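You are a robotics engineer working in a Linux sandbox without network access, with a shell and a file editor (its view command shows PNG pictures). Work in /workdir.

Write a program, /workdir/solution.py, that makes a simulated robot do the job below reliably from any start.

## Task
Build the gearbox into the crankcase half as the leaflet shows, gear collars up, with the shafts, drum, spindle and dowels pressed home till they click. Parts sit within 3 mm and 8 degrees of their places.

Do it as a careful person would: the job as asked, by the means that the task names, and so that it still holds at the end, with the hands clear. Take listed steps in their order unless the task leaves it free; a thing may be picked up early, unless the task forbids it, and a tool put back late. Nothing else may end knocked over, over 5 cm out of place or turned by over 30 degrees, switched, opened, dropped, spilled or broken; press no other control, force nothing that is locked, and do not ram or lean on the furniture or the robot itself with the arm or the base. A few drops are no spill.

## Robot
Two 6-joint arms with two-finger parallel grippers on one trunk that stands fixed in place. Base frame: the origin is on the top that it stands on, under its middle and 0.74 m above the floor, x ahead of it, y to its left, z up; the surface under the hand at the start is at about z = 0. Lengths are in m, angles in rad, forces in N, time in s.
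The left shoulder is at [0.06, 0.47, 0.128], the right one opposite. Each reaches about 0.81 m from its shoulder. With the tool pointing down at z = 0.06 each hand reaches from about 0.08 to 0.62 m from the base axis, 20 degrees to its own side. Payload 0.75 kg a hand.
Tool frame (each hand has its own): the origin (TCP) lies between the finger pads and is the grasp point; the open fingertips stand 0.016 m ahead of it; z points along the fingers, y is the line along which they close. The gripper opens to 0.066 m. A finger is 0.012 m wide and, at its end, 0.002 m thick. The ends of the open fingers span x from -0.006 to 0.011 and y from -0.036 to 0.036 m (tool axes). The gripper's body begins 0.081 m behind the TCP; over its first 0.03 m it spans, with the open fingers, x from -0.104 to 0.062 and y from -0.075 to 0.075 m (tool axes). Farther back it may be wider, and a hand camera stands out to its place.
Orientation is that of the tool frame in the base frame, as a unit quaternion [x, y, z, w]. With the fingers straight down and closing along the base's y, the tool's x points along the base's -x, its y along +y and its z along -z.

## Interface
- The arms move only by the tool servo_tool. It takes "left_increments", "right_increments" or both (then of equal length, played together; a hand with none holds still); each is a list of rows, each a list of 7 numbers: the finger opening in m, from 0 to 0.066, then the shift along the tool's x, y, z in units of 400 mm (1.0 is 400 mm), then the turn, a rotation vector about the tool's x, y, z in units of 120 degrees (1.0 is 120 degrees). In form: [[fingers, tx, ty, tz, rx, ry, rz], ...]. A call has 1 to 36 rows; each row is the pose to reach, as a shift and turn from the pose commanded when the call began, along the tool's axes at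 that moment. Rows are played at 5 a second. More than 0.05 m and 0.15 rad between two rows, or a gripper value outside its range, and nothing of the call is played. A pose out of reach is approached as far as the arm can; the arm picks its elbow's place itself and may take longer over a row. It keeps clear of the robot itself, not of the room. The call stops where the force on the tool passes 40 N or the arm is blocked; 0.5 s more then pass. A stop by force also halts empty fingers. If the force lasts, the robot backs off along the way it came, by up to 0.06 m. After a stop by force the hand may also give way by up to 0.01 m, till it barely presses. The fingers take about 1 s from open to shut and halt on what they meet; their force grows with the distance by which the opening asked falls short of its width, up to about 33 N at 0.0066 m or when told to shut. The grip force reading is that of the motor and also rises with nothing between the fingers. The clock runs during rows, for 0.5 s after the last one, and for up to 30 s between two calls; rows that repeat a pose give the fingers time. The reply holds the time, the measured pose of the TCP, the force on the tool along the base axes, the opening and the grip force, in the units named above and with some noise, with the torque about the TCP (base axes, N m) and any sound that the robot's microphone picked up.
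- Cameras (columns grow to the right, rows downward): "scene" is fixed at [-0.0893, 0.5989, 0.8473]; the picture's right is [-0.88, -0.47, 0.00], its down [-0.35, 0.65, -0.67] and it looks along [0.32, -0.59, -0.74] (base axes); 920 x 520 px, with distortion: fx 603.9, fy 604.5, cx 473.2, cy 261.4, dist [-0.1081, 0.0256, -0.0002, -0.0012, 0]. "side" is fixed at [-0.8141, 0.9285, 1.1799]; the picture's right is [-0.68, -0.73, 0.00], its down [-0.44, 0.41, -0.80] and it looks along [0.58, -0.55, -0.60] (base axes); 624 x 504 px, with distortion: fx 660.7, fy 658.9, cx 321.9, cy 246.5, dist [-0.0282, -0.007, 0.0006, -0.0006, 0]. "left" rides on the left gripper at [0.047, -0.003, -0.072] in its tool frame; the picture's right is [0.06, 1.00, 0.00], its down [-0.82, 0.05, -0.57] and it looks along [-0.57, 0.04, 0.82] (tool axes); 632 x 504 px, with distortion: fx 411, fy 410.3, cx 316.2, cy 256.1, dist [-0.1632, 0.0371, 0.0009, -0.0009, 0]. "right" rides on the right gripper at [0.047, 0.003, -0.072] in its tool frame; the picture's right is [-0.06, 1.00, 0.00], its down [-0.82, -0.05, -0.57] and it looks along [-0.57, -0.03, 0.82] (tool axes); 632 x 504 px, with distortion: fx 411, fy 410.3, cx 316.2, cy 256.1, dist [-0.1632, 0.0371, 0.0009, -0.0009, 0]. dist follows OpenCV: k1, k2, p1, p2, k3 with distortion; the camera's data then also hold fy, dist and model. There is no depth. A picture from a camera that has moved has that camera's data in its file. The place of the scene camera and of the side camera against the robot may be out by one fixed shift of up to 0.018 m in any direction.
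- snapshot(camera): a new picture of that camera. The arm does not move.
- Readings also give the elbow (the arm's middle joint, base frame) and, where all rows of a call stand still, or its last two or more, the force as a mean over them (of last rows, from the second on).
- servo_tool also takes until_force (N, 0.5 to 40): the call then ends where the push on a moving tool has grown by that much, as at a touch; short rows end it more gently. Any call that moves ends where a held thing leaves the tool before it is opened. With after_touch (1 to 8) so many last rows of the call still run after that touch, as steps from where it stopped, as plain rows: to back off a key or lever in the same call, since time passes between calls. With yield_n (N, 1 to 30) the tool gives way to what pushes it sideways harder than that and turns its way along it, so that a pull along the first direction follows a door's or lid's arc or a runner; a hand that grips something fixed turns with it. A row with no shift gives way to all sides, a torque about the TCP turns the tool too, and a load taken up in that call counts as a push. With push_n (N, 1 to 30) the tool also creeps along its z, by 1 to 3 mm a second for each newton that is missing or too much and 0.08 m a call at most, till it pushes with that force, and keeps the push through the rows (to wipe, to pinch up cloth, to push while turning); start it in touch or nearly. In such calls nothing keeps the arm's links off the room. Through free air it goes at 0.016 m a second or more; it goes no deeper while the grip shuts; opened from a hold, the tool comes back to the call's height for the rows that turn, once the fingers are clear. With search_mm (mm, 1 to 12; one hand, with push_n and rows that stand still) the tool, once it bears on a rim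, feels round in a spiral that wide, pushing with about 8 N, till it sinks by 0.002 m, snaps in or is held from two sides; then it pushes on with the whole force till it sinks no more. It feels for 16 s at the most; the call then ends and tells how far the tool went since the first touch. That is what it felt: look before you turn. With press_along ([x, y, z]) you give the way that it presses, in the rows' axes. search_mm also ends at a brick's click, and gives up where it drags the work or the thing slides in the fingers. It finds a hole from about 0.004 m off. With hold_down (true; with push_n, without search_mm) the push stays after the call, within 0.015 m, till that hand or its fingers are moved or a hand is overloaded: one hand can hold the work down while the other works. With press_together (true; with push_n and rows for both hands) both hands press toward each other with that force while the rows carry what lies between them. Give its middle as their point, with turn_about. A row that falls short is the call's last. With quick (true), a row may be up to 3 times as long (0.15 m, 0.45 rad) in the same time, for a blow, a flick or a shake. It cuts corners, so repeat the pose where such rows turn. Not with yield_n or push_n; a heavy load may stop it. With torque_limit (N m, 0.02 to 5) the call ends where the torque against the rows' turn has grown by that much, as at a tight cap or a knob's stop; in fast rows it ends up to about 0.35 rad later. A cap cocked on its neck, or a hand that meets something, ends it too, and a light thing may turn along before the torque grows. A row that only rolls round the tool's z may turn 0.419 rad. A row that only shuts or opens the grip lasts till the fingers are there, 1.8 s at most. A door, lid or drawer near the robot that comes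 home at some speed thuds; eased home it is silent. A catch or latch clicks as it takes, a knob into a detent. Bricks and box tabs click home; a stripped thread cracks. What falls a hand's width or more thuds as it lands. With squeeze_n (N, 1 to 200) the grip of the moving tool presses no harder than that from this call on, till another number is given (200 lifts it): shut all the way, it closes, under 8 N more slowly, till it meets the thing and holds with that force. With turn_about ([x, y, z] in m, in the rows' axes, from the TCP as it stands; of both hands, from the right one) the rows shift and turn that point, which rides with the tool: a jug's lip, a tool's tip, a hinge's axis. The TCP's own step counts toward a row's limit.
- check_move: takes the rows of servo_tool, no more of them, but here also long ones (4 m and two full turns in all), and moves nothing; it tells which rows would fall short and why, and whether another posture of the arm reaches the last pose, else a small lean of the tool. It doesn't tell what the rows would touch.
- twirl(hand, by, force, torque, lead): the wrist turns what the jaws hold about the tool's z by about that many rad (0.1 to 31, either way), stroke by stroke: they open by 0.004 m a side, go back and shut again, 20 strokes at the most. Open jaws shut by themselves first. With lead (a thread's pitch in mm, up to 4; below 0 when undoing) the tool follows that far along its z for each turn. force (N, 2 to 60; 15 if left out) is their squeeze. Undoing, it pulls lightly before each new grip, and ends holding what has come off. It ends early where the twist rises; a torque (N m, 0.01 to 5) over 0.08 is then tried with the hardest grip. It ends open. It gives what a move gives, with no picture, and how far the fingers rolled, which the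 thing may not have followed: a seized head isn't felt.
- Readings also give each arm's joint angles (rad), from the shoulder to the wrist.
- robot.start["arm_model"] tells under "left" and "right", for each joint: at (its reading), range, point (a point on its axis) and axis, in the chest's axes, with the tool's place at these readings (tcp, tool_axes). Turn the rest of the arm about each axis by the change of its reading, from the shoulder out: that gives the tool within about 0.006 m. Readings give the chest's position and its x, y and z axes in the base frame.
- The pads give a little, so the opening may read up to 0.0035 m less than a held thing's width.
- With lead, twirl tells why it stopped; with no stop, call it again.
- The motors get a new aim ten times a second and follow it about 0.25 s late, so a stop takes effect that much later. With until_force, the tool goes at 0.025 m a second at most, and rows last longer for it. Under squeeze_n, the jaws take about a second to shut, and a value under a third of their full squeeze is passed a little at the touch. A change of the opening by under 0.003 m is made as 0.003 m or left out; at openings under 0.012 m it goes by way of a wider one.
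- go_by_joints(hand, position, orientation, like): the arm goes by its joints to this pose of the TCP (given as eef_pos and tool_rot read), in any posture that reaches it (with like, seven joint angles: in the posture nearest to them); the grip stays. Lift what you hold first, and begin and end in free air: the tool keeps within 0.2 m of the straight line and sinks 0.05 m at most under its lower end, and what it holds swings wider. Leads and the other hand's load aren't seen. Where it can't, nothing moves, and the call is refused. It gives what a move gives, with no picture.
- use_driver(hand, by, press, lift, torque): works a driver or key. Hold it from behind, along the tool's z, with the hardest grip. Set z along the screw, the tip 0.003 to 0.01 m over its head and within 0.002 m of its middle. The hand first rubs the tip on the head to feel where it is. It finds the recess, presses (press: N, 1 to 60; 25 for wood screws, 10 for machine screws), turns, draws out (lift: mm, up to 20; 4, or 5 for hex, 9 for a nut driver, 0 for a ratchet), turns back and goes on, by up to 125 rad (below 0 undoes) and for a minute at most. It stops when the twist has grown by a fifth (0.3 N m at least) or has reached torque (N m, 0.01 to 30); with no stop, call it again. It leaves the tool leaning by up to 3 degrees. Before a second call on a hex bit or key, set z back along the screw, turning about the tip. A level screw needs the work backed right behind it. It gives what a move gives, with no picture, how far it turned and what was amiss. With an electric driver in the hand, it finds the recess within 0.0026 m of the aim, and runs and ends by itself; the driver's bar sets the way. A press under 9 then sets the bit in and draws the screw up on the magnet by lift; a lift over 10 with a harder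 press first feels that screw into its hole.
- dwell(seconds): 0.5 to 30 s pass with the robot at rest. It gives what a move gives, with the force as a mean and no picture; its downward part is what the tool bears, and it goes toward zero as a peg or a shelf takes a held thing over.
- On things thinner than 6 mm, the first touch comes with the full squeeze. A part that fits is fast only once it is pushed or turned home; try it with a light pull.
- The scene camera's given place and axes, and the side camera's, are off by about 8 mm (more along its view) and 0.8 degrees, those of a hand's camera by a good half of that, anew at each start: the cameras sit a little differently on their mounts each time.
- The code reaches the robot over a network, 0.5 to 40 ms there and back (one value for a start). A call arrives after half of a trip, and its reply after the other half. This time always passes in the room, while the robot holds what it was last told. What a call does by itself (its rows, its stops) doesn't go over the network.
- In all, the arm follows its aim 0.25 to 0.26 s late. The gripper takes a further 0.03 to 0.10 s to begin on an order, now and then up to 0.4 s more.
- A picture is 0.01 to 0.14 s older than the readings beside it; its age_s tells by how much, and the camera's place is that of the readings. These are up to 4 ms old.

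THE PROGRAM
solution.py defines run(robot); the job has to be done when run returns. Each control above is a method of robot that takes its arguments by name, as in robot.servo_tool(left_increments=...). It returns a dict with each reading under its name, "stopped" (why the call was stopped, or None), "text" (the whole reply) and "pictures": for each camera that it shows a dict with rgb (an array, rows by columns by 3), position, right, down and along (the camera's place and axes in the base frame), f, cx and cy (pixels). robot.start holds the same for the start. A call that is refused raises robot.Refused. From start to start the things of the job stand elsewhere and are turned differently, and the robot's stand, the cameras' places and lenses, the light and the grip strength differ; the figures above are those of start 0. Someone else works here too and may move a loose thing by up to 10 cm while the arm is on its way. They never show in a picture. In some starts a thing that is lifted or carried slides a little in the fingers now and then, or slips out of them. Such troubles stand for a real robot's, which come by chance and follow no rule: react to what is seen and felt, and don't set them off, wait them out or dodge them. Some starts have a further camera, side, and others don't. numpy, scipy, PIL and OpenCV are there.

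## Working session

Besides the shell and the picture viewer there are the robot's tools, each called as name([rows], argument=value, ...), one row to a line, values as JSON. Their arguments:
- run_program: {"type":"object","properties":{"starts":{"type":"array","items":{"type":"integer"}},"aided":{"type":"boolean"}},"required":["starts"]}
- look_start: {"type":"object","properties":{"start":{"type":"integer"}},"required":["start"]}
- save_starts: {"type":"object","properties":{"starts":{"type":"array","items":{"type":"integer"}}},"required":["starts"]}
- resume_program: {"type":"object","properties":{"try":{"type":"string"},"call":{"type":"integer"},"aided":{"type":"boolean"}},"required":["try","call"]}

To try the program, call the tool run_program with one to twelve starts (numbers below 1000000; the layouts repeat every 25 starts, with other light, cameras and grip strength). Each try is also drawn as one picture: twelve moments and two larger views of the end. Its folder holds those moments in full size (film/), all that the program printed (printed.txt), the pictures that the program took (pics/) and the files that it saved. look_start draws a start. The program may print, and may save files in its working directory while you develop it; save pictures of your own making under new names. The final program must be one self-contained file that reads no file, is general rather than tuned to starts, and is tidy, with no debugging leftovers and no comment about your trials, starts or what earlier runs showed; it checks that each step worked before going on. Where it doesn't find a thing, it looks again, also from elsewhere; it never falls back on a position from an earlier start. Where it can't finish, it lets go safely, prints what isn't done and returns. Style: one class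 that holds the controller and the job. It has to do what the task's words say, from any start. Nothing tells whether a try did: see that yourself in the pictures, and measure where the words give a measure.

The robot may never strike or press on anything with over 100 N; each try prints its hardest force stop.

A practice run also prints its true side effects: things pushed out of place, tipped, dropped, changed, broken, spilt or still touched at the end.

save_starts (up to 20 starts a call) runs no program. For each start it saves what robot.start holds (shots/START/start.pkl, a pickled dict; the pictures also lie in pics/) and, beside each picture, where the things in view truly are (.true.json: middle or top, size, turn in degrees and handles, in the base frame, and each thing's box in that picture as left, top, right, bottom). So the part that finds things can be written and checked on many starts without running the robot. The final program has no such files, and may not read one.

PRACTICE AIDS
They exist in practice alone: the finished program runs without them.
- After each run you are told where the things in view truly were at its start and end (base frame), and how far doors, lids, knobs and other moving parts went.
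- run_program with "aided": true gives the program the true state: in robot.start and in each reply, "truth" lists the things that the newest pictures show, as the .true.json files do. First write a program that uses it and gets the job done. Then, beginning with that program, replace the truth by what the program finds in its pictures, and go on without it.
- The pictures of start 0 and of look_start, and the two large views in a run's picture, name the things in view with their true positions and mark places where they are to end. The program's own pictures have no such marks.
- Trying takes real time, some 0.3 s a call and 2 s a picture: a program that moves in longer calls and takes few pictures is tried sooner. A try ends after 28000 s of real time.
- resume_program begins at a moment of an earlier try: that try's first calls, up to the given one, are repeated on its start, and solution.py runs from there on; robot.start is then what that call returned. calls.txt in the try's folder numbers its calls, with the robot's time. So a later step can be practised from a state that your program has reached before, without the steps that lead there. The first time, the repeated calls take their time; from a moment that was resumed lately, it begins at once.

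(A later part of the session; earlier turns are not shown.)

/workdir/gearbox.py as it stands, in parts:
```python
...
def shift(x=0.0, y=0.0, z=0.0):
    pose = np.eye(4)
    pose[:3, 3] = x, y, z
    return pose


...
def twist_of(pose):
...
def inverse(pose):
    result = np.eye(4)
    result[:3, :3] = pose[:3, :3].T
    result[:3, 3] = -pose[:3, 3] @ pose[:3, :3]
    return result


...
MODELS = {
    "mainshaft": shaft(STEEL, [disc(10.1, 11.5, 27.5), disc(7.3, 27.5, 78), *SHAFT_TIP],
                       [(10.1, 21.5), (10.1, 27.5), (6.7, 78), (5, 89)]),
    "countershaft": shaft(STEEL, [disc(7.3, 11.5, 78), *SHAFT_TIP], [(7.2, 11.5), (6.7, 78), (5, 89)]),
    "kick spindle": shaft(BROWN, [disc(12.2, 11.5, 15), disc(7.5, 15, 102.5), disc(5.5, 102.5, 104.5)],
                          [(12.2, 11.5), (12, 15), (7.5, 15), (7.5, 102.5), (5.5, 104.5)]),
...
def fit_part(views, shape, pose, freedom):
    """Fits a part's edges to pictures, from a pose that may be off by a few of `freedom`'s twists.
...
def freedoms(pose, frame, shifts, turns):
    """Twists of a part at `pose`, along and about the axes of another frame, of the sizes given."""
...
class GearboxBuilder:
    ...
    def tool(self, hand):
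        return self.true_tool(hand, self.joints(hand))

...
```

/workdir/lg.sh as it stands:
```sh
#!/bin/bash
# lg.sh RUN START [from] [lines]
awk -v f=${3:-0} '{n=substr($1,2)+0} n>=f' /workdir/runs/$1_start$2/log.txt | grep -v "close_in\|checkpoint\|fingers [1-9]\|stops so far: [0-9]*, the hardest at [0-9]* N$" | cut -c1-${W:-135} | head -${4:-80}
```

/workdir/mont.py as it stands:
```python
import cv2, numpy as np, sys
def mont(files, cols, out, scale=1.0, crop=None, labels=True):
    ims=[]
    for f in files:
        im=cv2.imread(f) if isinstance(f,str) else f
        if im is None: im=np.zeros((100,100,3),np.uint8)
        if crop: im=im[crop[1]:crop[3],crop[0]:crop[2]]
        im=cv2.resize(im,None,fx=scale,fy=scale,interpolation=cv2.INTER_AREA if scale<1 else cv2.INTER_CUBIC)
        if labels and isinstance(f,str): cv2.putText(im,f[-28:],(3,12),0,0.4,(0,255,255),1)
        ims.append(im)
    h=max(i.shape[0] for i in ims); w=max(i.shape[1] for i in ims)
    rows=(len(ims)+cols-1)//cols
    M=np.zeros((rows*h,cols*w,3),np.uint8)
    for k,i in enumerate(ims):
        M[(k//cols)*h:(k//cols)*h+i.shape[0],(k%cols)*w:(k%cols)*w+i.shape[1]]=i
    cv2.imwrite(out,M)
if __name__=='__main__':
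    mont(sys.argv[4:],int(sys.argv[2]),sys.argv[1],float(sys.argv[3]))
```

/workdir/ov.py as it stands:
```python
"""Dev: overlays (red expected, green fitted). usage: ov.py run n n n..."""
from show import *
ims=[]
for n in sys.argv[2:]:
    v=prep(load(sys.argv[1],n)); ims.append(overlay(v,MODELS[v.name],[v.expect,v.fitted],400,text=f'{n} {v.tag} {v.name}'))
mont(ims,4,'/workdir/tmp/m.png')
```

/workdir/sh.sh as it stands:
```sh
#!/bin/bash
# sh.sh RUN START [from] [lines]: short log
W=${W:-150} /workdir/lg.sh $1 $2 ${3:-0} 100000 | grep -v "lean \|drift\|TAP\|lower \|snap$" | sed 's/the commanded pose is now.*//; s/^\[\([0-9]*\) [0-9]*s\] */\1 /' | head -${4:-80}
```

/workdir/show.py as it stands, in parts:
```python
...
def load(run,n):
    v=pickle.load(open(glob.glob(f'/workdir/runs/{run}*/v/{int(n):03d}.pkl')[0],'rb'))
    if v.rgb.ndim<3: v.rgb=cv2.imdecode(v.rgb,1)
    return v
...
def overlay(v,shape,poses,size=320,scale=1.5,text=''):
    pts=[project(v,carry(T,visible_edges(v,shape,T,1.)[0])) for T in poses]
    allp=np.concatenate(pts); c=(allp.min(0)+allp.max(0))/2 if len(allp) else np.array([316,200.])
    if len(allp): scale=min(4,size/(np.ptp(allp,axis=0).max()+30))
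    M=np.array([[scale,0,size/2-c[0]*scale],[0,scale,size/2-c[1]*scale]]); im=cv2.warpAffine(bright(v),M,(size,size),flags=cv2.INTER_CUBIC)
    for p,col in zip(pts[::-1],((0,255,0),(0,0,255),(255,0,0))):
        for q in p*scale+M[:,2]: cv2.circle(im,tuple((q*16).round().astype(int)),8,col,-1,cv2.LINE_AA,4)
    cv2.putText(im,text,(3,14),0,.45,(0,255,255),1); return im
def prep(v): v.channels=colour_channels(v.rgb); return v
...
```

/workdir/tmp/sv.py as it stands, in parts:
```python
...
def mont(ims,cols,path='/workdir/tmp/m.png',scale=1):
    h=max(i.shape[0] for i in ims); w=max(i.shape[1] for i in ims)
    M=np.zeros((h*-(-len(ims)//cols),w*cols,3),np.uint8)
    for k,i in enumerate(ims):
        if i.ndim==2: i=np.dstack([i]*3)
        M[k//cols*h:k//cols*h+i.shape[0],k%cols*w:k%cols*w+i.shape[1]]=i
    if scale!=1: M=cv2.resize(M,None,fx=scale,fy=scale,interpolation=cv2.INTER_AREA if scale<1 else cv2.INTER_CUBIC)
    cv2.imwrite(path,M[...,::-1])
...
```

run_program(starts=[1,3,6,8,11,13], aided=true)

```text
start 1: the program ran to its end; ended at 2154 s after 1087 calls; force stops 0; side effects: gear c2 was dropped, not set down; gear m4 was dropped, not set down; gear m3 was dropped, not set down; gear c1 was dropped, not set down; gear c4 was dropped, not set down; gear c3 was dropped, not set down; picture: runs/055_start1/film.png
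truly, at the start (base frame, m): largest countershaft gear middle [0.289, -0.195, 0.008], turned -159.0 degrees; large countershaft gear middle [0.288, -0.274, 0.008], turned -180.0 degrees; small countershaft gear middle [0.216, -0.373, 0.008], turned -179.0 degrees; smallest countershaft gear middle [0.132, -0.124, 0.007], turned -30.0 degrees; small mainshaft gear middle [0.188, 0.139, 0.008], turned -82.0 degrees; medium mainshaft gear middle [0.094, 0.166, 0.008], turned 177.0 degrees; large mainshaft gear middle [0.527, -0.025, 0.007], turned -93.0 degrees; kick pinion middle [0.225, 0.257, 0.005], turned 15.0 degrees; shift fork middle [0.19, 0.058, 0.008], turned 11.0 degrees; shift fork middle [0.369, 0.254, 0.008], turned 111.0 degrees; thrust washer middle [0.456, -0.271, 0.025], turned -98.0 degrees; thrust washer middle [0.448, -0.327, 0.025], turned -98.0 degrees; oil strainer middle [0.401, -0.328, 0.033], turned -98.0 degrees; mainshaft middle [0.448, 0.371, 0.051], turned -89.0 degrees; countershaft middle [0.448, 0.321, 0.051], turned -89.0 degrees; shift drum middle [0.624, 0.348, 0.015], turned 101.0 degrees
truly, at the end (base frame, m): largest countershaft gear middle [0.375, -0.04, 0.048], turned 105.0 degrees; large countershaft gear middle [0.375, -0.04, 0.064], turned -45.0 degrees; small countershaft gear middle [0.236, -0.299, 0.008], turned 168.0 degrees; smallest countershaft gear middle [0.375, -0.04, 0.079], turned 45.0 degrees; small mainshaft gear middle [0.375, 0.0, 0.064], turned -33.0 degrees; medium mainshaft gear middle [0.375, 0.0, 0.08], turned -107.0 degrees; large mainshaft gear middle [0.375, 0.0, 0.095], turned -58.0 degrees; kick pinion middle [0.351, -0.078, 0.05], turned -104.0 degrees; shift fork middle [0.394, -0.011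, 0.09], turned 152.0 degrees; shift fork middle [0.394, -0.03, 0.074], turned -150.0 degrees; thrust washer middle [0.375, 0.0, 0.102], turned 16.0 degrees; thrust washer middle [0.476, -0.296, 0.012], turned -43.0 degrees; oil strainer middle [0.402, -0.328, 0.033], turned -98.0 degrees; mainshaft middle [0.375, 0.0, 0.073], turned 123.0 degrees; countershaft middle [0.375, -0.04, 0.073], turned 151.0 degrees; shift drum middle [0.438, -0.02, 0.068], turned 66.0 degrees
FAILED 7 small countershaft gear
FAILED 12 thrust washer

start 3: the program ran to its end; ended at 2224 s after 1055 calls; force stops 0; side effects: none; picture: runs/055_start3/film.png
truly, at the start (base frame, m): largest countershaft gear middle [0.168, -0.218, 0.008], turned 89.0 degrees; large countershaft gear middle [0.612, -0.259, 0.008], turned -4.0 degrees; small countershaft gear middle [0.199, -0.353, 0.008], turned 31.0 degrees; smallest countershaft gear middle [0.359, -0.424, 0.007], turned 67.0 degrees; small mainshaft gear middle [0.602, 0.341, 0.008], turned -12.0 degrees; medium mainshaft gear middle [0.251, 0.0, 0.008], turned 156.0 degrees; large mainshaft gear middle [0.145, 0.223, 0.007], turned -76.0 degrees; kick pinion middle [0.514, 0.103, 0.005], turned 34.0 degrees; shift fork middle [0.234, 0.3, 0.008], turned -140.0 degrees; shift fork middle [0.137, 0.023, 0.008], turned 93.0 degrees; thrust washer middle [0.423, -0.24, 0.025], turned -101.0 degrees; thrust washer middle [0.413, -0.295, 0.025], turned -101.0 degrees; oil strainer middle [0.366, -0.294, 0.033], turned -101.0 degrees; mainshaft middle [0.497, 0.346, 0.051], turned -91.0 degrees; countershaft middle [0.497, 0.296, 0.051], turned -91.0 degrees; shift drum middle [0.377, 0.238, 0.015], turned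 -48.0 degrees
truly, at the end (base frame, m): largest countershaft gear middle [0.375, -0.04, 0.048], turned -61.0 degrees; large countershaft gear middle [0.375, -0.04, 0.064], turned 55.0 degrees; small countershaft gear middle [0.375, -0.04, 0.08], turned -113.0 degrees; smallest countershaft gear middle [0.375, -0.04, 0.095], turned -34.0 degrees; small mainshaft gear middle [0.375, 0.0, 0.064], turned 36.0 degrees; medium mainshaft gear middle [0.18, -0.018, 0.008], turned -5.0 degrees; large mainshaft gear middle [0.375, 0.0, 0.087], turned -100.0 degrees; kick pinion middle [0.498, 0.073, 0.009], turned 101.0 degrees; shift fork middle [0.184, 0.308, 0.005], turned -111.0 degrees; shift fork middle [0.098, 0.02, 0.005], turned 83.0 degrees; thrust washer middle [0.375, -0.04, 0.102], turned 180.0 degrees; thrust washer middle [0.375, 0.0, 0.095], turned 104.0 degrees; oil strainer middle [0.366, -0.294, 0.033], turned -101.0 degrees; mainshaft middle [0.375, 0.0, 0.073], turned 155.0 degrees; countershaft middle [0.375, -0.04, 0.073], turned 152.0 degrees; shift drum middle [0.438, -0.02, 0.068], turned 76.0 degrees
FAILED 5 shift fork
FAILED 6 medium mainshaft gear
FAILED 8 shift fork
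FAILED 15 kick pinion

start 6: the program ran to its end; ended at 2723 s after 1350 calls; force stops 0; side effects: gear c4 was dropped, not set down; gear m4 was dropped, not set down; gear c2 was dropped, not set down; gear m3 was dropped, not set down; gear c3 was dropped, not set down; picture: runs/055_start6/film.png
truly, at the start (base frame, m): largest countershaft gear middle [0.219, -0.204, 0.008], turned 96.0 degrees; large countershaft gear middle [0.105, -0.031, 0.008], turned 88.0 degrees; small countershaft gear middle [0.315, -0.359, 0.008], turned 63.0 degrees; smallest countershaft gear middle [0.568, -0.325, 0.007], turned 1.0 degrees; small mainshaft gear middle [0.219, 0.176, 0.008], turned -155.0 degrees; medium mainshaft gear middle [0.305, 0.198, 0.008], turned -120.0 degrees; large mainshaft gear middle [0.27, 0.315, 0.007], turned -94.0 degrees; kick pinion middle [0.194, 0.253, 0.005], turned 144.0 degrees; shift fork middle [0.163, 0.043, 0.008], turned -90.0 degrees; shift fork middle [0.084, 0.071, 0.008], turned -20.0 degrees; thrust washer middle [0.448, -0.202, 0.025], turned -90.0 degrees; thrust washer middle [0.448, -0.258, 0.025], turned -90.0 degrees; oil strainer middle [0.402, -0.266, 0.033], turned -90.0 degrees; mainshaft middle [0.43, 0.356, 0.051], turned -89.0 degrees; countershaft middle [0.431, 0.306, 0.051], turned -89.0 degrees; shift drum middle [0.421, 0.095, 0.023], turned 141.0 degrees
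truly, at the end (base frame, m): largest countershaft gear middle [0.325, -0.04, 0.048], turned 88.0 degrees; large countershaft gear middle [0.325, -0.04, 0.064], turned -151.0 degrees; small countershaft gear middle [0.325, -0.04, 0.08], turned -50.0 degrees; smallest countershaft gear middle [0.325, -0.04, 0.095], turned -148.0 degrees; small mainshaft gear middle [0.323, -0.002, 0.057], turned -177.0 degrees; medium mainshaft gear middle [0.318, 0.006, 0.074], turned -12.0 degrees; large mainshaft gear middle [0.326, 0.007, 0.092], turned -79.0 degrees; kick pinion middle [0.301, -0.078, 0.05], turned -136.0 degrees; shift fork middle [0.344, -0.01, 0.09], turned 149.0 degrees; shift fork middle [0.344, -0.03, 0.074], turned -150.0 degrees; thrust washer middle [0.323, 0.0, 0.1], turned 94.0 degrees; thrust washer middle [0.325, -0.04, 0.102], turned -151.0 degrees; oil strainer middle [0.402, -0.266, 0.033], turned -90.0 degrees; mainshaft middle [0.307, 0.041, 0.048], turned 17.0 degrees; countershaft middle [0.325, -0.04, 0.073], turned 142.0 degrees; shift drum middle [0.388, -0.02, 0.068], turned 83.0 degrees
FAILED 1 mainshaft

start 8: the program ran to its end; ended at 2102 s after 1058 calls; force stops 0; side effects: gear c1 was dropped, not set down; gear c2 was dropped, not set down; gear c3 was dropped, not set down; gear c4 was dropped, not set down; gear m3 was dropped, not set down; picture: runs/055_start8/film.png
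truly, at the start (base frame, m): largest countershaft gear middle [0.201, -0.053, 0.008], turned -20.0 degrees; large countershaft gear middle [0.152, -0.152, 0.008], turned -160.0 degrees; small countershaft gear middle [0.178, -0.352, 0.008], turned -29.0 degrees; smallest countershaft gear middle [0.227, 0.071, 0.007], turned -176.0 degrees; small mainshaft gear middle [0.17, 0.254, 0.008], turned 75.0 degrees; medium mainshaft gear middle [0.344, 0.261, 0.008], turned 92.0 degrees; large mainshaft gear middle [0.266, 0.157, 0.007], turned -134.0 degrees; kick pinion middle [0.485, 0.222, 0.005], turned -160.0 degrees; shift fork middle [0.297, 0.353, 0.008], turned -121.0 degrees; shift fork middle [0.114, 0.076, 0.008], turned 168.0 degrees; thrust washer middle [0.474, -0.267, 0.025], turned -72.0 degrees; thrust washer middle [0.491, -0.321, 0.025], turned -72.0 degrees; oil strainer middle [0.45, -0.343, 0.033], turned -72.0 degrees; mainshaft middle [0.411, 0.348, 0.051], turned -87.0 degrees; countershaft middle [0.413, 0.298, 0.051], turned -87.0 degrees; shift drum middle [0.058, 0.28, 0.015], turned 12.0 degrees
truly, at the end (base frame, m): largest countershaft gear middle [0.375, -0.04, 0.048], turned -89.0 degrees; large countershaft gear middle [0.375, -0.04, 0.064], turned 117.0 degrees; small countershaft gear middle [0.375, -0.04, 0.08], turned 158.0 degrees; smallest countershaft gear middle [0.375, -0.04, 0.095], turned 109.0 degrees; small mainshaft gear middle [0.375, 0.0, 0.064], turned -158.0 degrees; medium mainshaft gear middle [0.349, 0.14, 0.013], turned 1.0 degrees; large mainshaft gear middle [0.375, 0.0, 0.092], turned -124.0 degrees; kick pinion middle [0.352, -0.078, 0.05], turned 159.0 degrees; shift fork middle [0.394, -0.01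, 0.089], turned 150.0 degrees; shift fork middle [0.394, -0.03, 0.074], turned -149.0 degrees; thrust washer middle [0.375, 0.0, 0.099], turned -180.0 degrees; thrust washer middle [0.375, -0.04, 0.102], turned -65.0 degrees; oil strainer middle [0.45, -0.343, 0.033], turned -72.0 degrees; mainshaft middle [0.375, 0.0, 0.073], turned 105.0 degrees; countershaft middle [0.375, -0.04, 0.073], turned 148.0 degrees; shift drum middle [0.438, -0.02, 0.068], turned 46.0 degrees
FAILED 6 medium mainshaft gear

start 11: the program ran to its end; ended at 2364 s after 1150 calls; force stops 0; side effects: gear c1 was dropped, not set down; gear m3 was dropped, not set down; gear c2 was dropped, not set down; gear m4 was dropped, not set down; gear c3 was dropped, not set down; picture: runs/055_start11/film.png
truly, at the start (base frame, m): largest countershaft gear middle [0.172, -0.093, 0.008], turned -121.0 degrees; large countershaft gear middle [0.466, -0.156, 0.008], turned -60.0 degrees; small countershaft gear middle [0.208, -0.23, 0.008], turned 78.0 degrees; smallest countershaft gear middle [0.251, -0.297, 0.007], turned -171.0 degrees; small mainshaft gear middle [0.418, 0.237, 0.008], turned 8.0 degrees; medium mainshaft gear middle [0.34, 0.324, 0.008], turned 66.0 degrees; large mainshaft gear middle [0.132, 0.191, 0.007], turned -149.0 degrees; kick pinion middle [0.363, 0.125, 0.005], turned -150.0 degrees; shift fork middle [0.052, 0.24, 0.008], turned -69.0 degrees; shift fork middle [0.172, 0.08, 0.008], turned 119.0 degrees; thrust washer middle [0.445, -0.287, 0.025], turned -93.0 degrees; thrust washer middle [0.441, -0.343, 0.025], turned -93.0 degrees; oil strainer middle [0.395, -0.348, 0.033], turned -93.0 degrees; mainshaft middle [0.472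, 0.324, 0.051], turned -87.0 degrees; countershaft middle [0.475, 0.274, 0.051], turned -87.0 degrees; shift drum middle [0.264, 0.231, 0.015], turned 81.0 degrees
truly, at the end (base frame, m): largest countershaft gear middle [0.325, -0.09, 0.048], turned 171.0 degrees; large countershaft gear middle [0.325, -0.09, 0.064], turned -147.0 degrees; small countershaft gear middle [0.325, -0.09, 0.08], turned -86.0 degrees; smallest countershaft gear middle [0.325, -0.09, 0.095], turned -80.0 degrees; small mainshaft gear middle [0.325, -0.05, 0.064], turned -66.0 degrees; medium mainshaft gear middle [0.205, 0.352, 0.008], turned 128.0 degrees; large mainshaft gear middle [0.325, -0.05, 0.092], turned 169.0 degrees; kick pinion middle [0.302, -0.127, 0.05], turned -165.0 degrees; shift fork middle [0.344, -0.079, 0.074], turned -151.0 degrees; shift fork middle [0.344, -0.06, 0.089], turned 150.0 degrees; thrust washer middle [0.325, -0.09, 0.102], turned -177.0 degrees; thrust washer middle [0.389, -0.365, 0.037], turned 81.0 degrees; oil strainer middle [0.386, -0.346, 0.033], turned -95.0 degrees; mainshaft middle [0.325, -0.05, 0.073], turned 140.0 degrees; countershaft middle [0.325, -0.09, 0.073], turned 149.0 degrees; shift drum middle [0.388, -0.07, 0.068], turned 60.0 degrees
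FAILED 6 medium mainshaft gear
FAILED 11 thrust washer

start 13: the program ran to its end; ended at 2318 s after 1153 calls; force stops 0; side effects: gear m3 was dropped, not set down; gear c4 was dropped, not set down; gear c1 was dropped, not set down; gear c3 was dropped, not set down; picture: runs/055_start13/film.png
truly, at the start (base frame, m): largest countershaft gear middle [0.185, -0.235, 0.008], turned 178.0 degrees; large countershaft gear middle [0.576, -0.459, 0.008], turned 39.0 degrees; small countershaft gear middle [0.306, -0.288, 0.008], turned 8.0 degrees; smallest countershaft gear middle [0.238, -0.162, 0.007], turned -180.0 degrees; small mainshaft gear middle [0.174, 0.038, 0.008], turned 168.0 degrees; medium mainshaft gear middle [0.382, 0.216, 0.008], turned 48.0 degrees; large mainshaft gear middle [0.315, 0.12, 0.007], turned -160.0 degrees; kick pinion middle [0.406, 0.106, 0.005], turned 107.0 degrees; shift fork middle [0.286, 0.239, 0.008], turned 172.0 degrees; shift fork middle [0.165, 0.162, 0.008], turned 104.0 degrees; thrust washer middle [0.502, -0.304, 0.025], turned -96.0 degrees; thrust washer middle [0.496, -0.36, 0.025], turned -96.0 degrees; oil strainer middle [0.45, -0.363, 0.033], turned -96.0 degrees; mainshaft middle [0.489, 0.273, 0.051], turned -85.0 degrees; countershaft middle [0.493, 0.223, 0.051], turned -85.0 degrees; shift drum middle [0.506, -0.058, 0.019], turned -42.0 degrees
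truly, at the end (base frame, m): largest countershaft gear middle [0.375, -0.14, 0.048], turned -102.0 degrees; large countershaft gear middle [0.375, -0.14, 0.064], turned 131.0 degrees; small countershaft gear middle [0.375, -0.14, 0.08], turned -119.0 degrees; smallest countershaft gear middle [0.375, -0.14, 0.095], turned -78.0 degrees; small mainshaft gear middle [0.375, -0.1, 0.064], turned -147.0 degrees; medium mainshaft gear middle [0.255, 0.124, 0.008], turned 27.0 degrees; large mainshaft gear middle [0.375, -0.1, 0.088], turned -171.0 degrees; kick pinion middle [0.351, -0.178, 0.05], turned -15.0 degrees; shift fork middle [0.285, 0.273, 0.005], turned -74.0 degrees; shift fork middle [0.394, -0.13, 0.074], turned -151.0 degrees; thrust washer middle [0.375, -0.14, 0.102], turned 119.0 degrees; thrust washer middle [0.375, -0.1, 0.095], turned 124.0 degrees; oil strainer middle [0.45, -0.363, 0.033], turned -96.0 degrees; mainshaft middle [0.375, -0.1, 0.073], turned 171.0 degrees; countershaft middle [0.375, -0.14, 0.073], turned -169.0 degrees; shift drum middle [0.438, -0.12, 0.068], turned -23.0 degrees
FAILED 6 medium mainshaft gear
FAILED 8 shift fork
```

```bash
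cd /workdir; awk 'NR%2==1{print $3}' tmp/mem.txt | sort -n | tail -1; tail -2 tmp/mem.txt; python taps.py 055; W=170 ./sh.sh 055 6 90 70
```

```text
2552
Mem:            3984         521        2933          13         820        3463
 11:16:02 up 14:46,  0 users,  load average: 0.43, 1.34, 2.17
055_start1 CS1. MS1. g0SF g1. g0SF g1 g0F g1. g0SF g1. FK0SF FK1 FK1. g0SF g1 g1. g0SF g0F g0F FAILED L12 FK0SF L6 FK1 FK1. g0F g0SF g1 g1. g0SF L3 g1 g1. W0SF W1. W0SF FAILED L14 SP1. DR1. PI0SF L4 PI1. L0 [1087 1844s
055_start11 CS1. MS1. g0SF g1. g0SF g0F g1 g0F g1. g0SF g1. FK0SF FK1F FK1. g0SF g0F L3 g0F g0F g0F g0F g0F FAILED L3 g0SF g1. FK0SF FK1. g0!SF g0SF g1 g1. g0SF g1 g1. W0SF FAILED L14 W0SF W0F W1. SP6p. DR1. PI0SF PI1. L0 [1150 2083s
055_start13 CS1. MS1. g0SF g1 g0F g0F g1 g1. g0SF g1 g0F g1. g0SF g1. FK0SF FK1 FK1. g0SF g0F L3 g0!SF L3 g0F L4 g0F FAILED L3 g0SF g1. FK0SF FK0F FK0F L8 FK0F FAILED L4 g0SF g1 g1. g0SF L5 g1 g1. W0SF W1. W0SF W1. SP1. DR1 DR1. PI0SF PI1. L0 [1153 1976s
055_start3 CS1. MS1. g0SF g1. g0SF g1 g0F g1. g0SF g1. FK0SF L3 FK0F FK0F FAILED L10 g0F g0SF g0F L5 g0F g0F FAILED L5 g0SF g1. FK0SF FK0 FK0 FK0 FK0 FK0 FK0 FK0 FK0 FK0 FK0 FK0 FK0 FK0 FAILED g0SF g1 g1. g0SF g1 g1. W0SF W1. W0SF L3 W1. SP1. DR1. PI0SF PI0F L3 PI0F PI0F L3 PI0F FAILED L6 [1055 1892s
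055_start6 CS2. MS2ppppF FAILED L14 g0SF g1 g1. g0SF g1F g0F g1 g0F g1. g0SF g1. FK0SF FK1 FK1. g0SF g0F g1. g0SF g1. FK0SF FK1. g0SF g1 g1. g0SF g1 g0!SF g1 g1. W0SF W1. W0SF W1. SP6. DR1 DR1. PI0SF PI0!SF PI1. L1 [1350 2192s
055_start8 CS1. MS1. g0SF g1. g0SF g0F L4 g1 g0F g1. g0SF g1. FK0SF FK1. g0SF L4 g0F L4 g0F FAILED L6 g0SF g0F g1 g1. FK0SF FK1. g0SF g1 g0F g1. g0SF g0F g1 g1. W0SF W1. W0SF W1. SP2. DR1. PI0SF PI1 PI1. L0 [1058 1873s
104 STAGE 0 countershaft done
104 plan mainshaft [425.1 362.   50. ] axis [0. 0. 1.] cost 2.2 left (100, 20) risk 0 to [325.5   4.5  28.4] 3s
106 rest moved [-2.1 -1.5  0.5] rot [-0.1 -0.  -0.2] tilt 0.0 found 0.61 truth-fit [ 6.  -3.5  0.5] tilt 0 yaw -89 
108 rest moved [-0.2 -0.3  0.3] rot [0.1 0.  0.1] tilt 0.0 found 0.61 truth-fit [ 6.2 -3.2  0.3] tilt 0 yaw -89 
114 fingers 0 -> 13.9 tool moved [-0.1 -0.  -0.4]
116 held moved [ 0.6  3.1 -2. ] rot [ 0.3 -3.5 -0.2] tilt 3.5 found 0.16 truth-fit [  4.1  -4.4 -13.3] tilt 1 yaw -92 w 13.9
119 held moved [0. 0. 0.] rot [-0. -0.  0.] tilt 0.3 found 0.23 truth-fit [ -0.1  -3.  -12.3] tilt 4 yaw 107 w 13.9
121 held moved [0. 0. 0.] rot [0. 0. 0.] tilt 0.4 found 0.21 truth-fit [  0.6  -2.6 -11.5] tilt 4 yaw 107 w 13.9
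123 held moved [0. 0. 0.] rot [0. 0. 0.] tilt 0.1 found 0.21 truth-fit [  0.   -2.6 -11.9] tilt 3 yaw 107 w 13.9
125 held moved [0. 0. 0.] rot [0. 0. 0.] tilt 0.3 found 0.17 truth-fit [  0.4  -2.3 -12.4] tilt 4 yaw 107 w 13.9
141 held moved [0. 0. 0.] rot [-0. -0. -0.] tilt 0.8 found 0.20 truth-fit [-0.9 -1.   9.9] tilt 25 yaw 106 w 13.9
143 held moved [0. 0. 0.] rot [ 0. -0. -0.] tilt 0.2 found 0.22 truth-fit [-0.4 -0.9  9.8] tilt 26 yaw 106 w 13.9
145 held moved [0. 0. 0.] rot [-0. -0.  0.] tilt 0.2 found 0.20 truth-fit [-0.6 -0.6  9.4] tilt 26 yaw 106 w 13.9
163 seat moved [-0.1 -0.1  0.4] rot [-1.8  1.   0.5] tilt 2.1 found 0.16 truth-fit [-17.2  32.2 -28.3] tilt 95 yaw 13 drop 0.2 -> NOT SEEN
206 FORGET mainshaft
208 look_down 326.0 4.0 250 left missing ['mainshaft']
208 TRUTH [(array([308.,  36.,  48.]), 95)]
211 look_down 326.0 -98.0 250 right missing ['mainshaft']
211 TRUTH [(array([308.,  36.,  48.]), 95)]
214 look_down 238.0 48.0 250 left missing ['mainshaft']
214 TRUTH [(array([308.,  36.,  48.]), 95)]
216 look_down 408.0 58.0 250 left missing ['mainshaft']
216 TRUTH [(array([308.,  36.,  48.]), 95)]
219 look_down 408.0 -82.0 250 right missing ['mainshaft']
219 TRUTH [(array([308.,  36.,  48.]), 95)]
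222 look_down 274.0 454.0 250 left missing ['mainshaft']
222 TRUTH [(array([308.,  36.,  48.]), 95)]
224 look_down 596.0 484.0 250 left missing ['mainshaft']
224 TRUTH [(array([308.,  36.,  48.]), 95)]
227 look_down 34.0 -328.0 250 right missing ['mainshaft']
227 TRUTH [(array([308.,  36.,  48.]), 95)]
231 look_down 710.0 278.0 250 left missing ['mainshaft']
231 TRUTH [(array([308.,  36.,  48.]), 95)]
236 look_down 716.0 -310.0 250 right missing ['mainshaft']
236 TRUTH [(array([308.,  36.,  48.]), 95)]
239 look_down 696.0 -202.0 250 right missing ['mainshaft']
239 TRUTH [(array([308.,  36.,  48.]), 95)]
243 look_down 20.0 354.0 250 left missing ['mainshaft']
243 TRUTH [(array([308.,  36.,  48.]), 95)]
245 look_down 10.0 108.0 250 left missing ['mainshaft']
245 TRUTH [(array([308.,  36.,  48.]), 95)]
247 look_down 382.0 544.0 250 left missing ['mainshaft']
247 TRUTH [(array([308.,  36.,  48.]), 95)]
247 STAGE 1 mainshaft FAILED
247 plan largest countershaft gear [ 219.6 -199.2    8. ] axis [0. 0. 1.] cost 1.9 right (-160, 20) risk 0 to [325.6 -35.5  39.9] 5s
252 rest moved [ 0.1 -1.3  0.7] rot [1.1 0.  3. ] tilt 0.0 found 0.71 truth-fit [-0.8 -3.6 -0.7] tilt 0 yaw 96 
254 rest moved [ 0.1 -0.   0.2] rot [-0.2  0.  -0.5] tilt 0.0 found 0.65 truth-fit [-0.9 -3.5 -0.9] tilt 0 yaw 96 
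261 fingers 0 -> 56.8 tool moved [ 0.1  0.2 -0. ]
263 held moved [ 0.3 -0.4 -0.3] rot [ 0.5  0.5 -0.2] tilt 0.1 found 0.67 truth-fit [-1.  -3.1 -0.6] tilt 0 yaw 96 w 56.8
265 FORCED DROP (130, 50)
266 <servo_tool> None | heard: thud
267 fingers 0 -> 0.0 tool moved [0.2 0.4 0.3]
267 SLIPPED largest countershaft gear width 0.0 at [ 220.7 -197.1  150. ]
268 FORGET largest countershaft gear
270 look_down 224.0 -206.0 250 right missing ['largest countershaft gear']
270 TRUTH [(array([ 335., -175.,    8.]), 180)]
270 plan largest countershaft gear [ 334.8 -170.3    8. ] axis [-0. -0. -1.] cost 12.9 right (9, -30) risk 0 to [ 446.1 -385.1   29. ] 22s
272 rest moved [ 0.3 -0.5  1.5] rot [ 0.8 -0.  -1.5] tilt 180.0 found 0.29 truth-fit [-0.1 -4.2 -1.5] tilt 180 yaw -152 
274 rest moved [-0.1  0.1  0.2] rot [ 1.1  0.  -1.9] tilt 180.0 found 0.27 truth-fit [-0.  -4.3 -1.7] tilt 180 yaw -152 
279 fingers 0 -> 57.1 tool moved [ 0.  -0.2 -0.2]
281 held moved [ 0.   0.4 -0. ] rot [-0.1 -0.3 -0.1] tilt 179.9 found 0.33 truth-fit [-0.4 -4.  -1.5] tilt 180 yaw -152 w 57.1
283 held moved [-0.1  0.1 -0.2] rot [ 0.  -0.6  0. ] tilt 89.8 found 0.26 truth-fit [-0.8 -4.3 -2.2] tilt 90 yaw 49 w 57.1
295 plan largest countershaft gear [ 440. -380.   29.] axis [-0.8  0.6  0. ] cost 6.0 right (-40, 60) risk 0 to [325.6 -35.5  39.9] 7s
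298 rest moved [2.4 3.2 1.2] rot [-0.1  0.  -0. ] tilt 90.0 found 0.43 truth-fit [-0.4 -4.2 -1.2] tilt 90 yaw 50 
300 rest moved [ 0.1 -0.7 -0.1] rot [0.1 0.  0.1] tilt 90.0 found 0.45 truth-fit [-0.5 -3.5 -1.1] tilt 90 yaw 50 
306 fingers 0 -> 56.8 tool moved [-0.7 -0.4 -0.4]
308 held moved [ 0.5  0.2 -0.3] rot [0.  0.  0.1] tilt 89.5 found 0.43 truth-fit [-0.7 -4.4 -1.1] tilt 90 yaw 52 w 56.8
310 held moved [ 0.  -0.   0.2] rot [-0.2 -0.1 -0.1] tilt 0.7 found 0.71 truth-fit [-0.8 -4.7 -0.8] tilt 1 yaw 79 w 56.8
312 held moved [-0.  0. -0.] rot [-0.   0.1  0. ] tilt 0.5 found 0.70 truth-fit [-0.2 -4.7 -0.6] tilt 0 yaw 80 w 56.8
336 seat moved [0.1 0.1 0.7] rot [ 0.8 -0.1 -1.8] tilt 0.3 found 0.50 truth-fit [-1.2 -4.3 -0.6] tilt 0 yaw 89 drop 0.4 -> up 0.7
```

```bash
cd /workdir; python ov.py 055_start6 108 116 119 121 && cp tmp/m.png tmp/m1.png; python show.py 055_start6 116 119 121
```

```text
(no output)
```

View /workdir/tmp/m1.png

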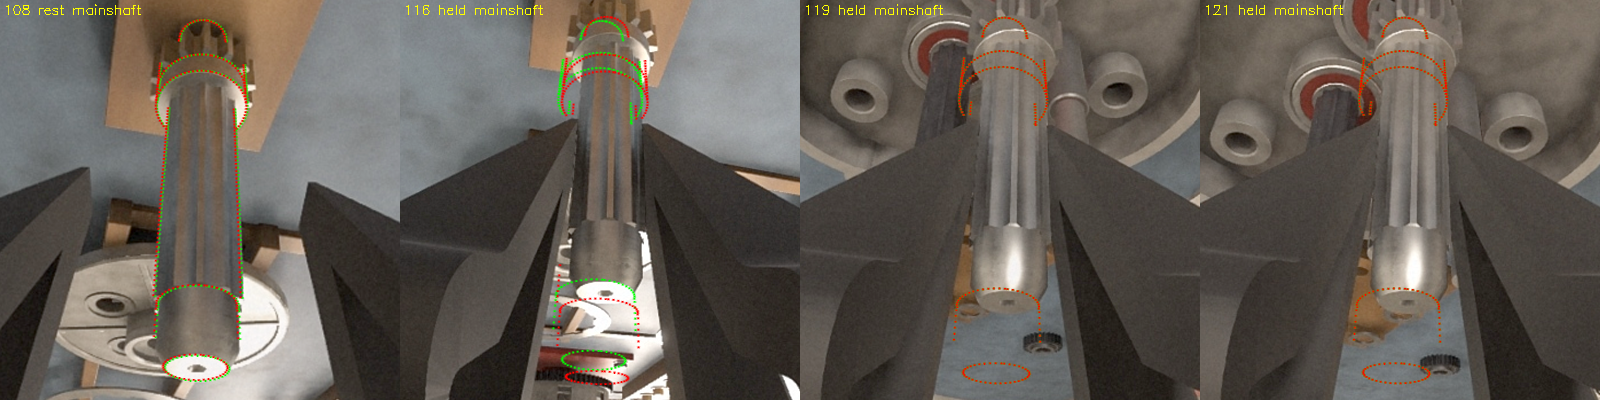

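View /workdir/tmp/m.png

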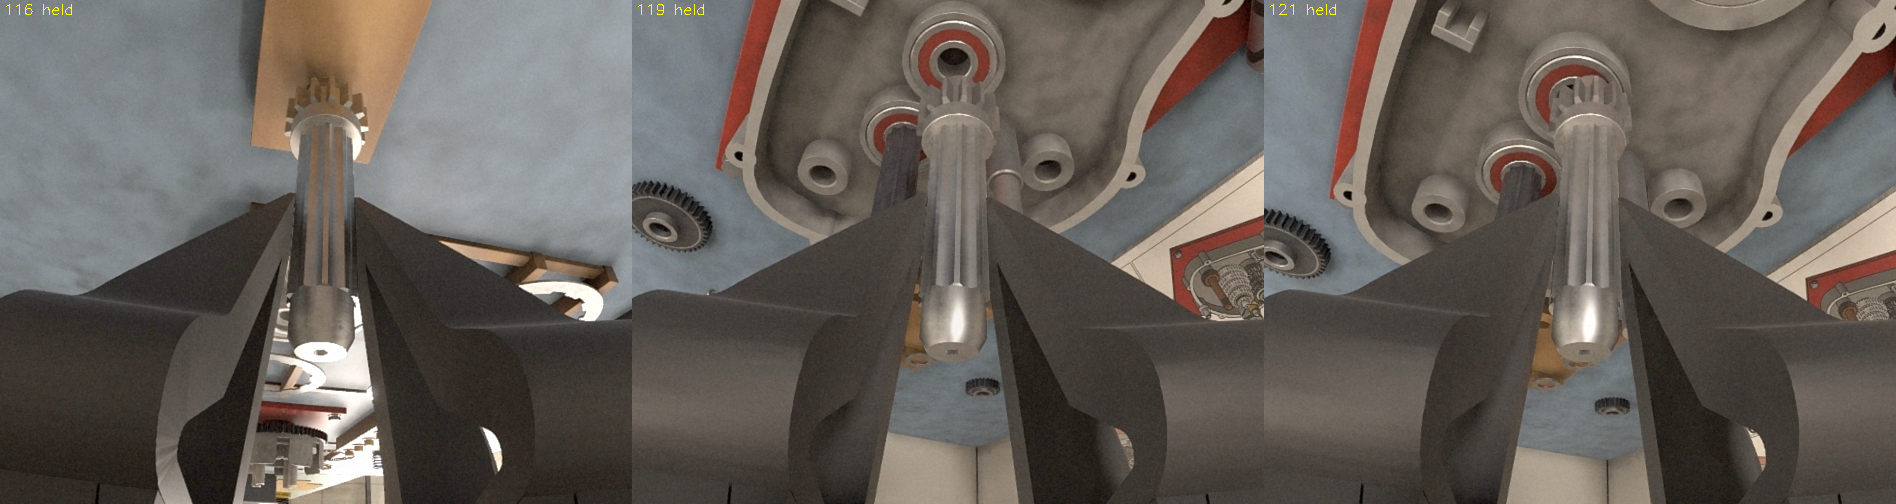

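```bash
cd /workdir; cat tmp/t10.py; cat tmp/cmp.sh; cat > tmp/t37.py <<'EOF'
from show import *
np.set_printoptions(precision=1,suppress=True,linewidth=170)
ims=[]
for n in (116,119,121):
    v=prep(load('055_start6',n)); m=MODELS[v.name]; pads=v.tool@shift(2,0,11)
    p,f=fit_part([v],m,v.expect,freedoms(v.expect,pads,(1.2,.4,1.2),(.5,3,.5))); print(n,'first',round(f,2)); best=(0,)
    for slide in np.arange(-40,17,8):
        s=v.expect@shift(z=slide); o,sh=fit_part([v],m,s,freedoms(s,pads,(4.5,.1,4.5),(.1,12,.1)))
        o2,sh2=fit_part([v],m,o,freedoms(o,pads,(1.2,.4,1.2),(.5,3,.5)))
        print('  ',slide,round(sh,2),twist_of(inverse(pads)@o@inverse(v.expect)@pads)*[1,1,1,57,57,57],round(sh2,2),twist_of(inverse(pads)@o2@inverse(v.expect)@pads)*[1,1,1,57,57,57])
        if sh2>best[0]: best=sh2,o,o2
    ims.append(overlay(v,m,best[1:],500))
mont(ims,3,'tmp/m.png')
EOF
python -m tmp.t37
```

```text
# replay refit_held on saved views: compare with the logged fit
from tmp.off import *
from show import load,prep,overlay,mont
import os
b=GearboxBuilder.__new__(GearboxBuilder); ims=[]
kinds=sys.argv[1].split(',')
for run in sys.argv[2:]:
  last=None
  for f in sorted(glob.glob(f'runs/{run}/v/*.pkl'),key=lambda f:int(os.path.basename(f)[:-4])):
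    v=pickle.load(open(f,'rb'))
    if v.tag=='rest': last=None
    if v.tag!='held' or MODELS[v.name].kind not in kinds: continue
    v=prep(load(run,v.n))
    if last is None: p=Record(model=MODELS[v.name],grip=inverse(v.expect)@v.tool,first_grip=inverse(v.expect)@v.tool,clarity=0.7); cnt=0
    last=v; cnt+=1
    if cnt>5: continue
    g=p.grip; t=time.time(); b.refit_held(v,p); T=v.tool@inverse(p.grip)
    print(run[-3:],v.n,v.name[:9],'step',inverse(p.grip)[:3,3]-inverse(g)[:3,3],'vs old',carry(inverse(v.tool),T[:3,3])-carry(inverse(v.tool),v.fitted[:3,3]),'found %.2f %.1fs'%(p.clarity,time.time()-t),flush=True)
python -m tmp.t10 drum,shaft,gear,fork,washer,strainer,dowel "$@" > tmp/o.txt; python - <<'PY'
import re,numpy as np,collections
rows=collections.defaultdict(list)
for l in open('/workdir/tmp/o.txt'):
    m=re.match(r'(\d+) (\d+) (.*?) step \[(.*?)\] vs old \[(.*?)\] found (\S+)',l)
    st=np.array(m.group(4).split(),float); d=np.array(m.group(5).split(),float); f=float(m.group(6))
    rows[m.group(3)].append((np.linalg.norm(d),f))
    if np.linalg.norm(d)>2.2 or np.linalg.norm(st)>3 or f<0.3: print(l.strip())
for k,v in rows.items():
    v=np.array(v); print(k,len(v),'diff med %.2f'%np.median(v[:,0]),'found min %.2f med %.2f'%(v[:,1].min(),np.median(v[:,1])))
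PY
116 first 0.27
   -40 0.15 [13.4 -0.  36.2  0.  -0.7 -0. ] 0.26 [12.9 -1.3 36.8  0.5 -0.5 -0.2]
   -32 0.17 [11.4 -0.1 29.6  0.  -1.2 -0. ] 0.25 [ 9.3 -1.1 30.4  0.1 -3.8 -0.2]
   -24 0.16 [ 8.2 -0.  21.3  0.  -1.5 -0. ] 0.29 [ 4.   0.9 22.8 -0.4 -7.7  0.3]
   -16 0.25 [ 6.   0.1  6.8 -0.  12.7  0. ] 0.28 [ 6.   0.3  6.8 -0.3 12.4  0.2]
   -8 0.27 [ 7.4  0.   2.4 -0.   8.5  0. ] 0.32 [ 7.6 -0.   1.2 -0.   9.5 -0. ]
   0 0.3 [ 8.3  0.   1.2 -0.   2.7  0. ] 0.32 [ 7.9 -0.   0.8  0.   8.4 -0. ]
   8 0.26 [ 5.2  0.  -0.4 -0.   1.6  0. ] 0.28 [ 5.2  0.3 -0.5  0.3  1.4 -0.1]
   16 0.16 [ -6.1   0.  -14.5   0.    2.5  -0. ] 0.19 [ -6.3   0.2 -14.4   0.4   5.2  -0.2]
119 first 0.21
   -40 0.32 [22.9 -0.1 30.  -0.1  9.3  0. ] 0.34 [23.1  0.1 30.3 -0.4  8.4  0.1]
   -32 0.31 [21.7 -0.1 24.  -0.  14.   0. ] 0.33 [21.7 -0.  23.7 -0.1 14.   0. ]
   -24 0.33 [19.6 -0.1 24.8 -0.  19.9  0. ] 0.36 [19.4 -0.  24.3 -0.2 21.   0.1]
   -16 0.31 [19.5 -0.  22.  -0.  13.4  0. ] 0.31 [19.6  0.  22.  -0.2 13.   0.1]
   -8 0.21 [18.1 -0.1 15.8  0.  20.2 -0. ] 0.28 [20.1 -0.6 14.8  0.5 24.6 -0.3]
   0 0.23 [-3.   0.  -2.  -0.   0.5  0. ] 0.26 [-3.   0.1 -2.  -0.3  0.6  0.1]
   8 0.24 [-2.8  0.1 -2.2 -0.   0.4  0. ] 0.26 [-2.9  0.1 -2.  -0.3  0.6  0.1]
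   16 0.22 [ -3.9   0.1 -14.3  -0.    7.8   0. ] 0.27 [ -3.9  -0.2 -15.2  -0.4   8.2   0.1]
121 first 0.2
   -40 0.28 [12.2 -0.2 35.9  0.  -4.5 -0. ] 0.31 [13.7 -0.4 35.5  0.2 -2.6 -0.1]
   -32 0.29 [11.4 -0.2 30.   0.   7.  -0. ] 0.29 [11.4 -0.3 29.8  0.1  7.  -0. ]
   -24 0.34 [11.1 -0.2 27.   0.  10.6 -0. ] 0.35 [11.1 -0.3 27.  -0.  10.5  0. ]
   -16 0.28 [12.6 -0.1 21.2  0.   6.9 -0. ] 0.29 [12.7 -0.2 21.9 -0.   6.4 -0. ]
   -8 0.23 [12.1 -0.1 13.2  0.  20.2 -0. ] 0.26 [12.3  0.3 13.  -0.2 23.   0.1]
   0 0.21 [ 9.   0.  10.2 -0.  16.1  0. ] 0.24 [ 9.5  0.2 11.5 -0.1 12.6  0.1]
   8 0.23 [-0.3  0.  -6.6  0.  -2.  -0. ] 0.25 [-1.2  0.1 -6.   0.2 -0.7 -0. ]
   16 0.17 [ -5.3   0.1 -14.7  -0.   10.5   0. ] 0.23 [ -6.1   0.5 -15.6  -0.2  13.1   0.1]
```

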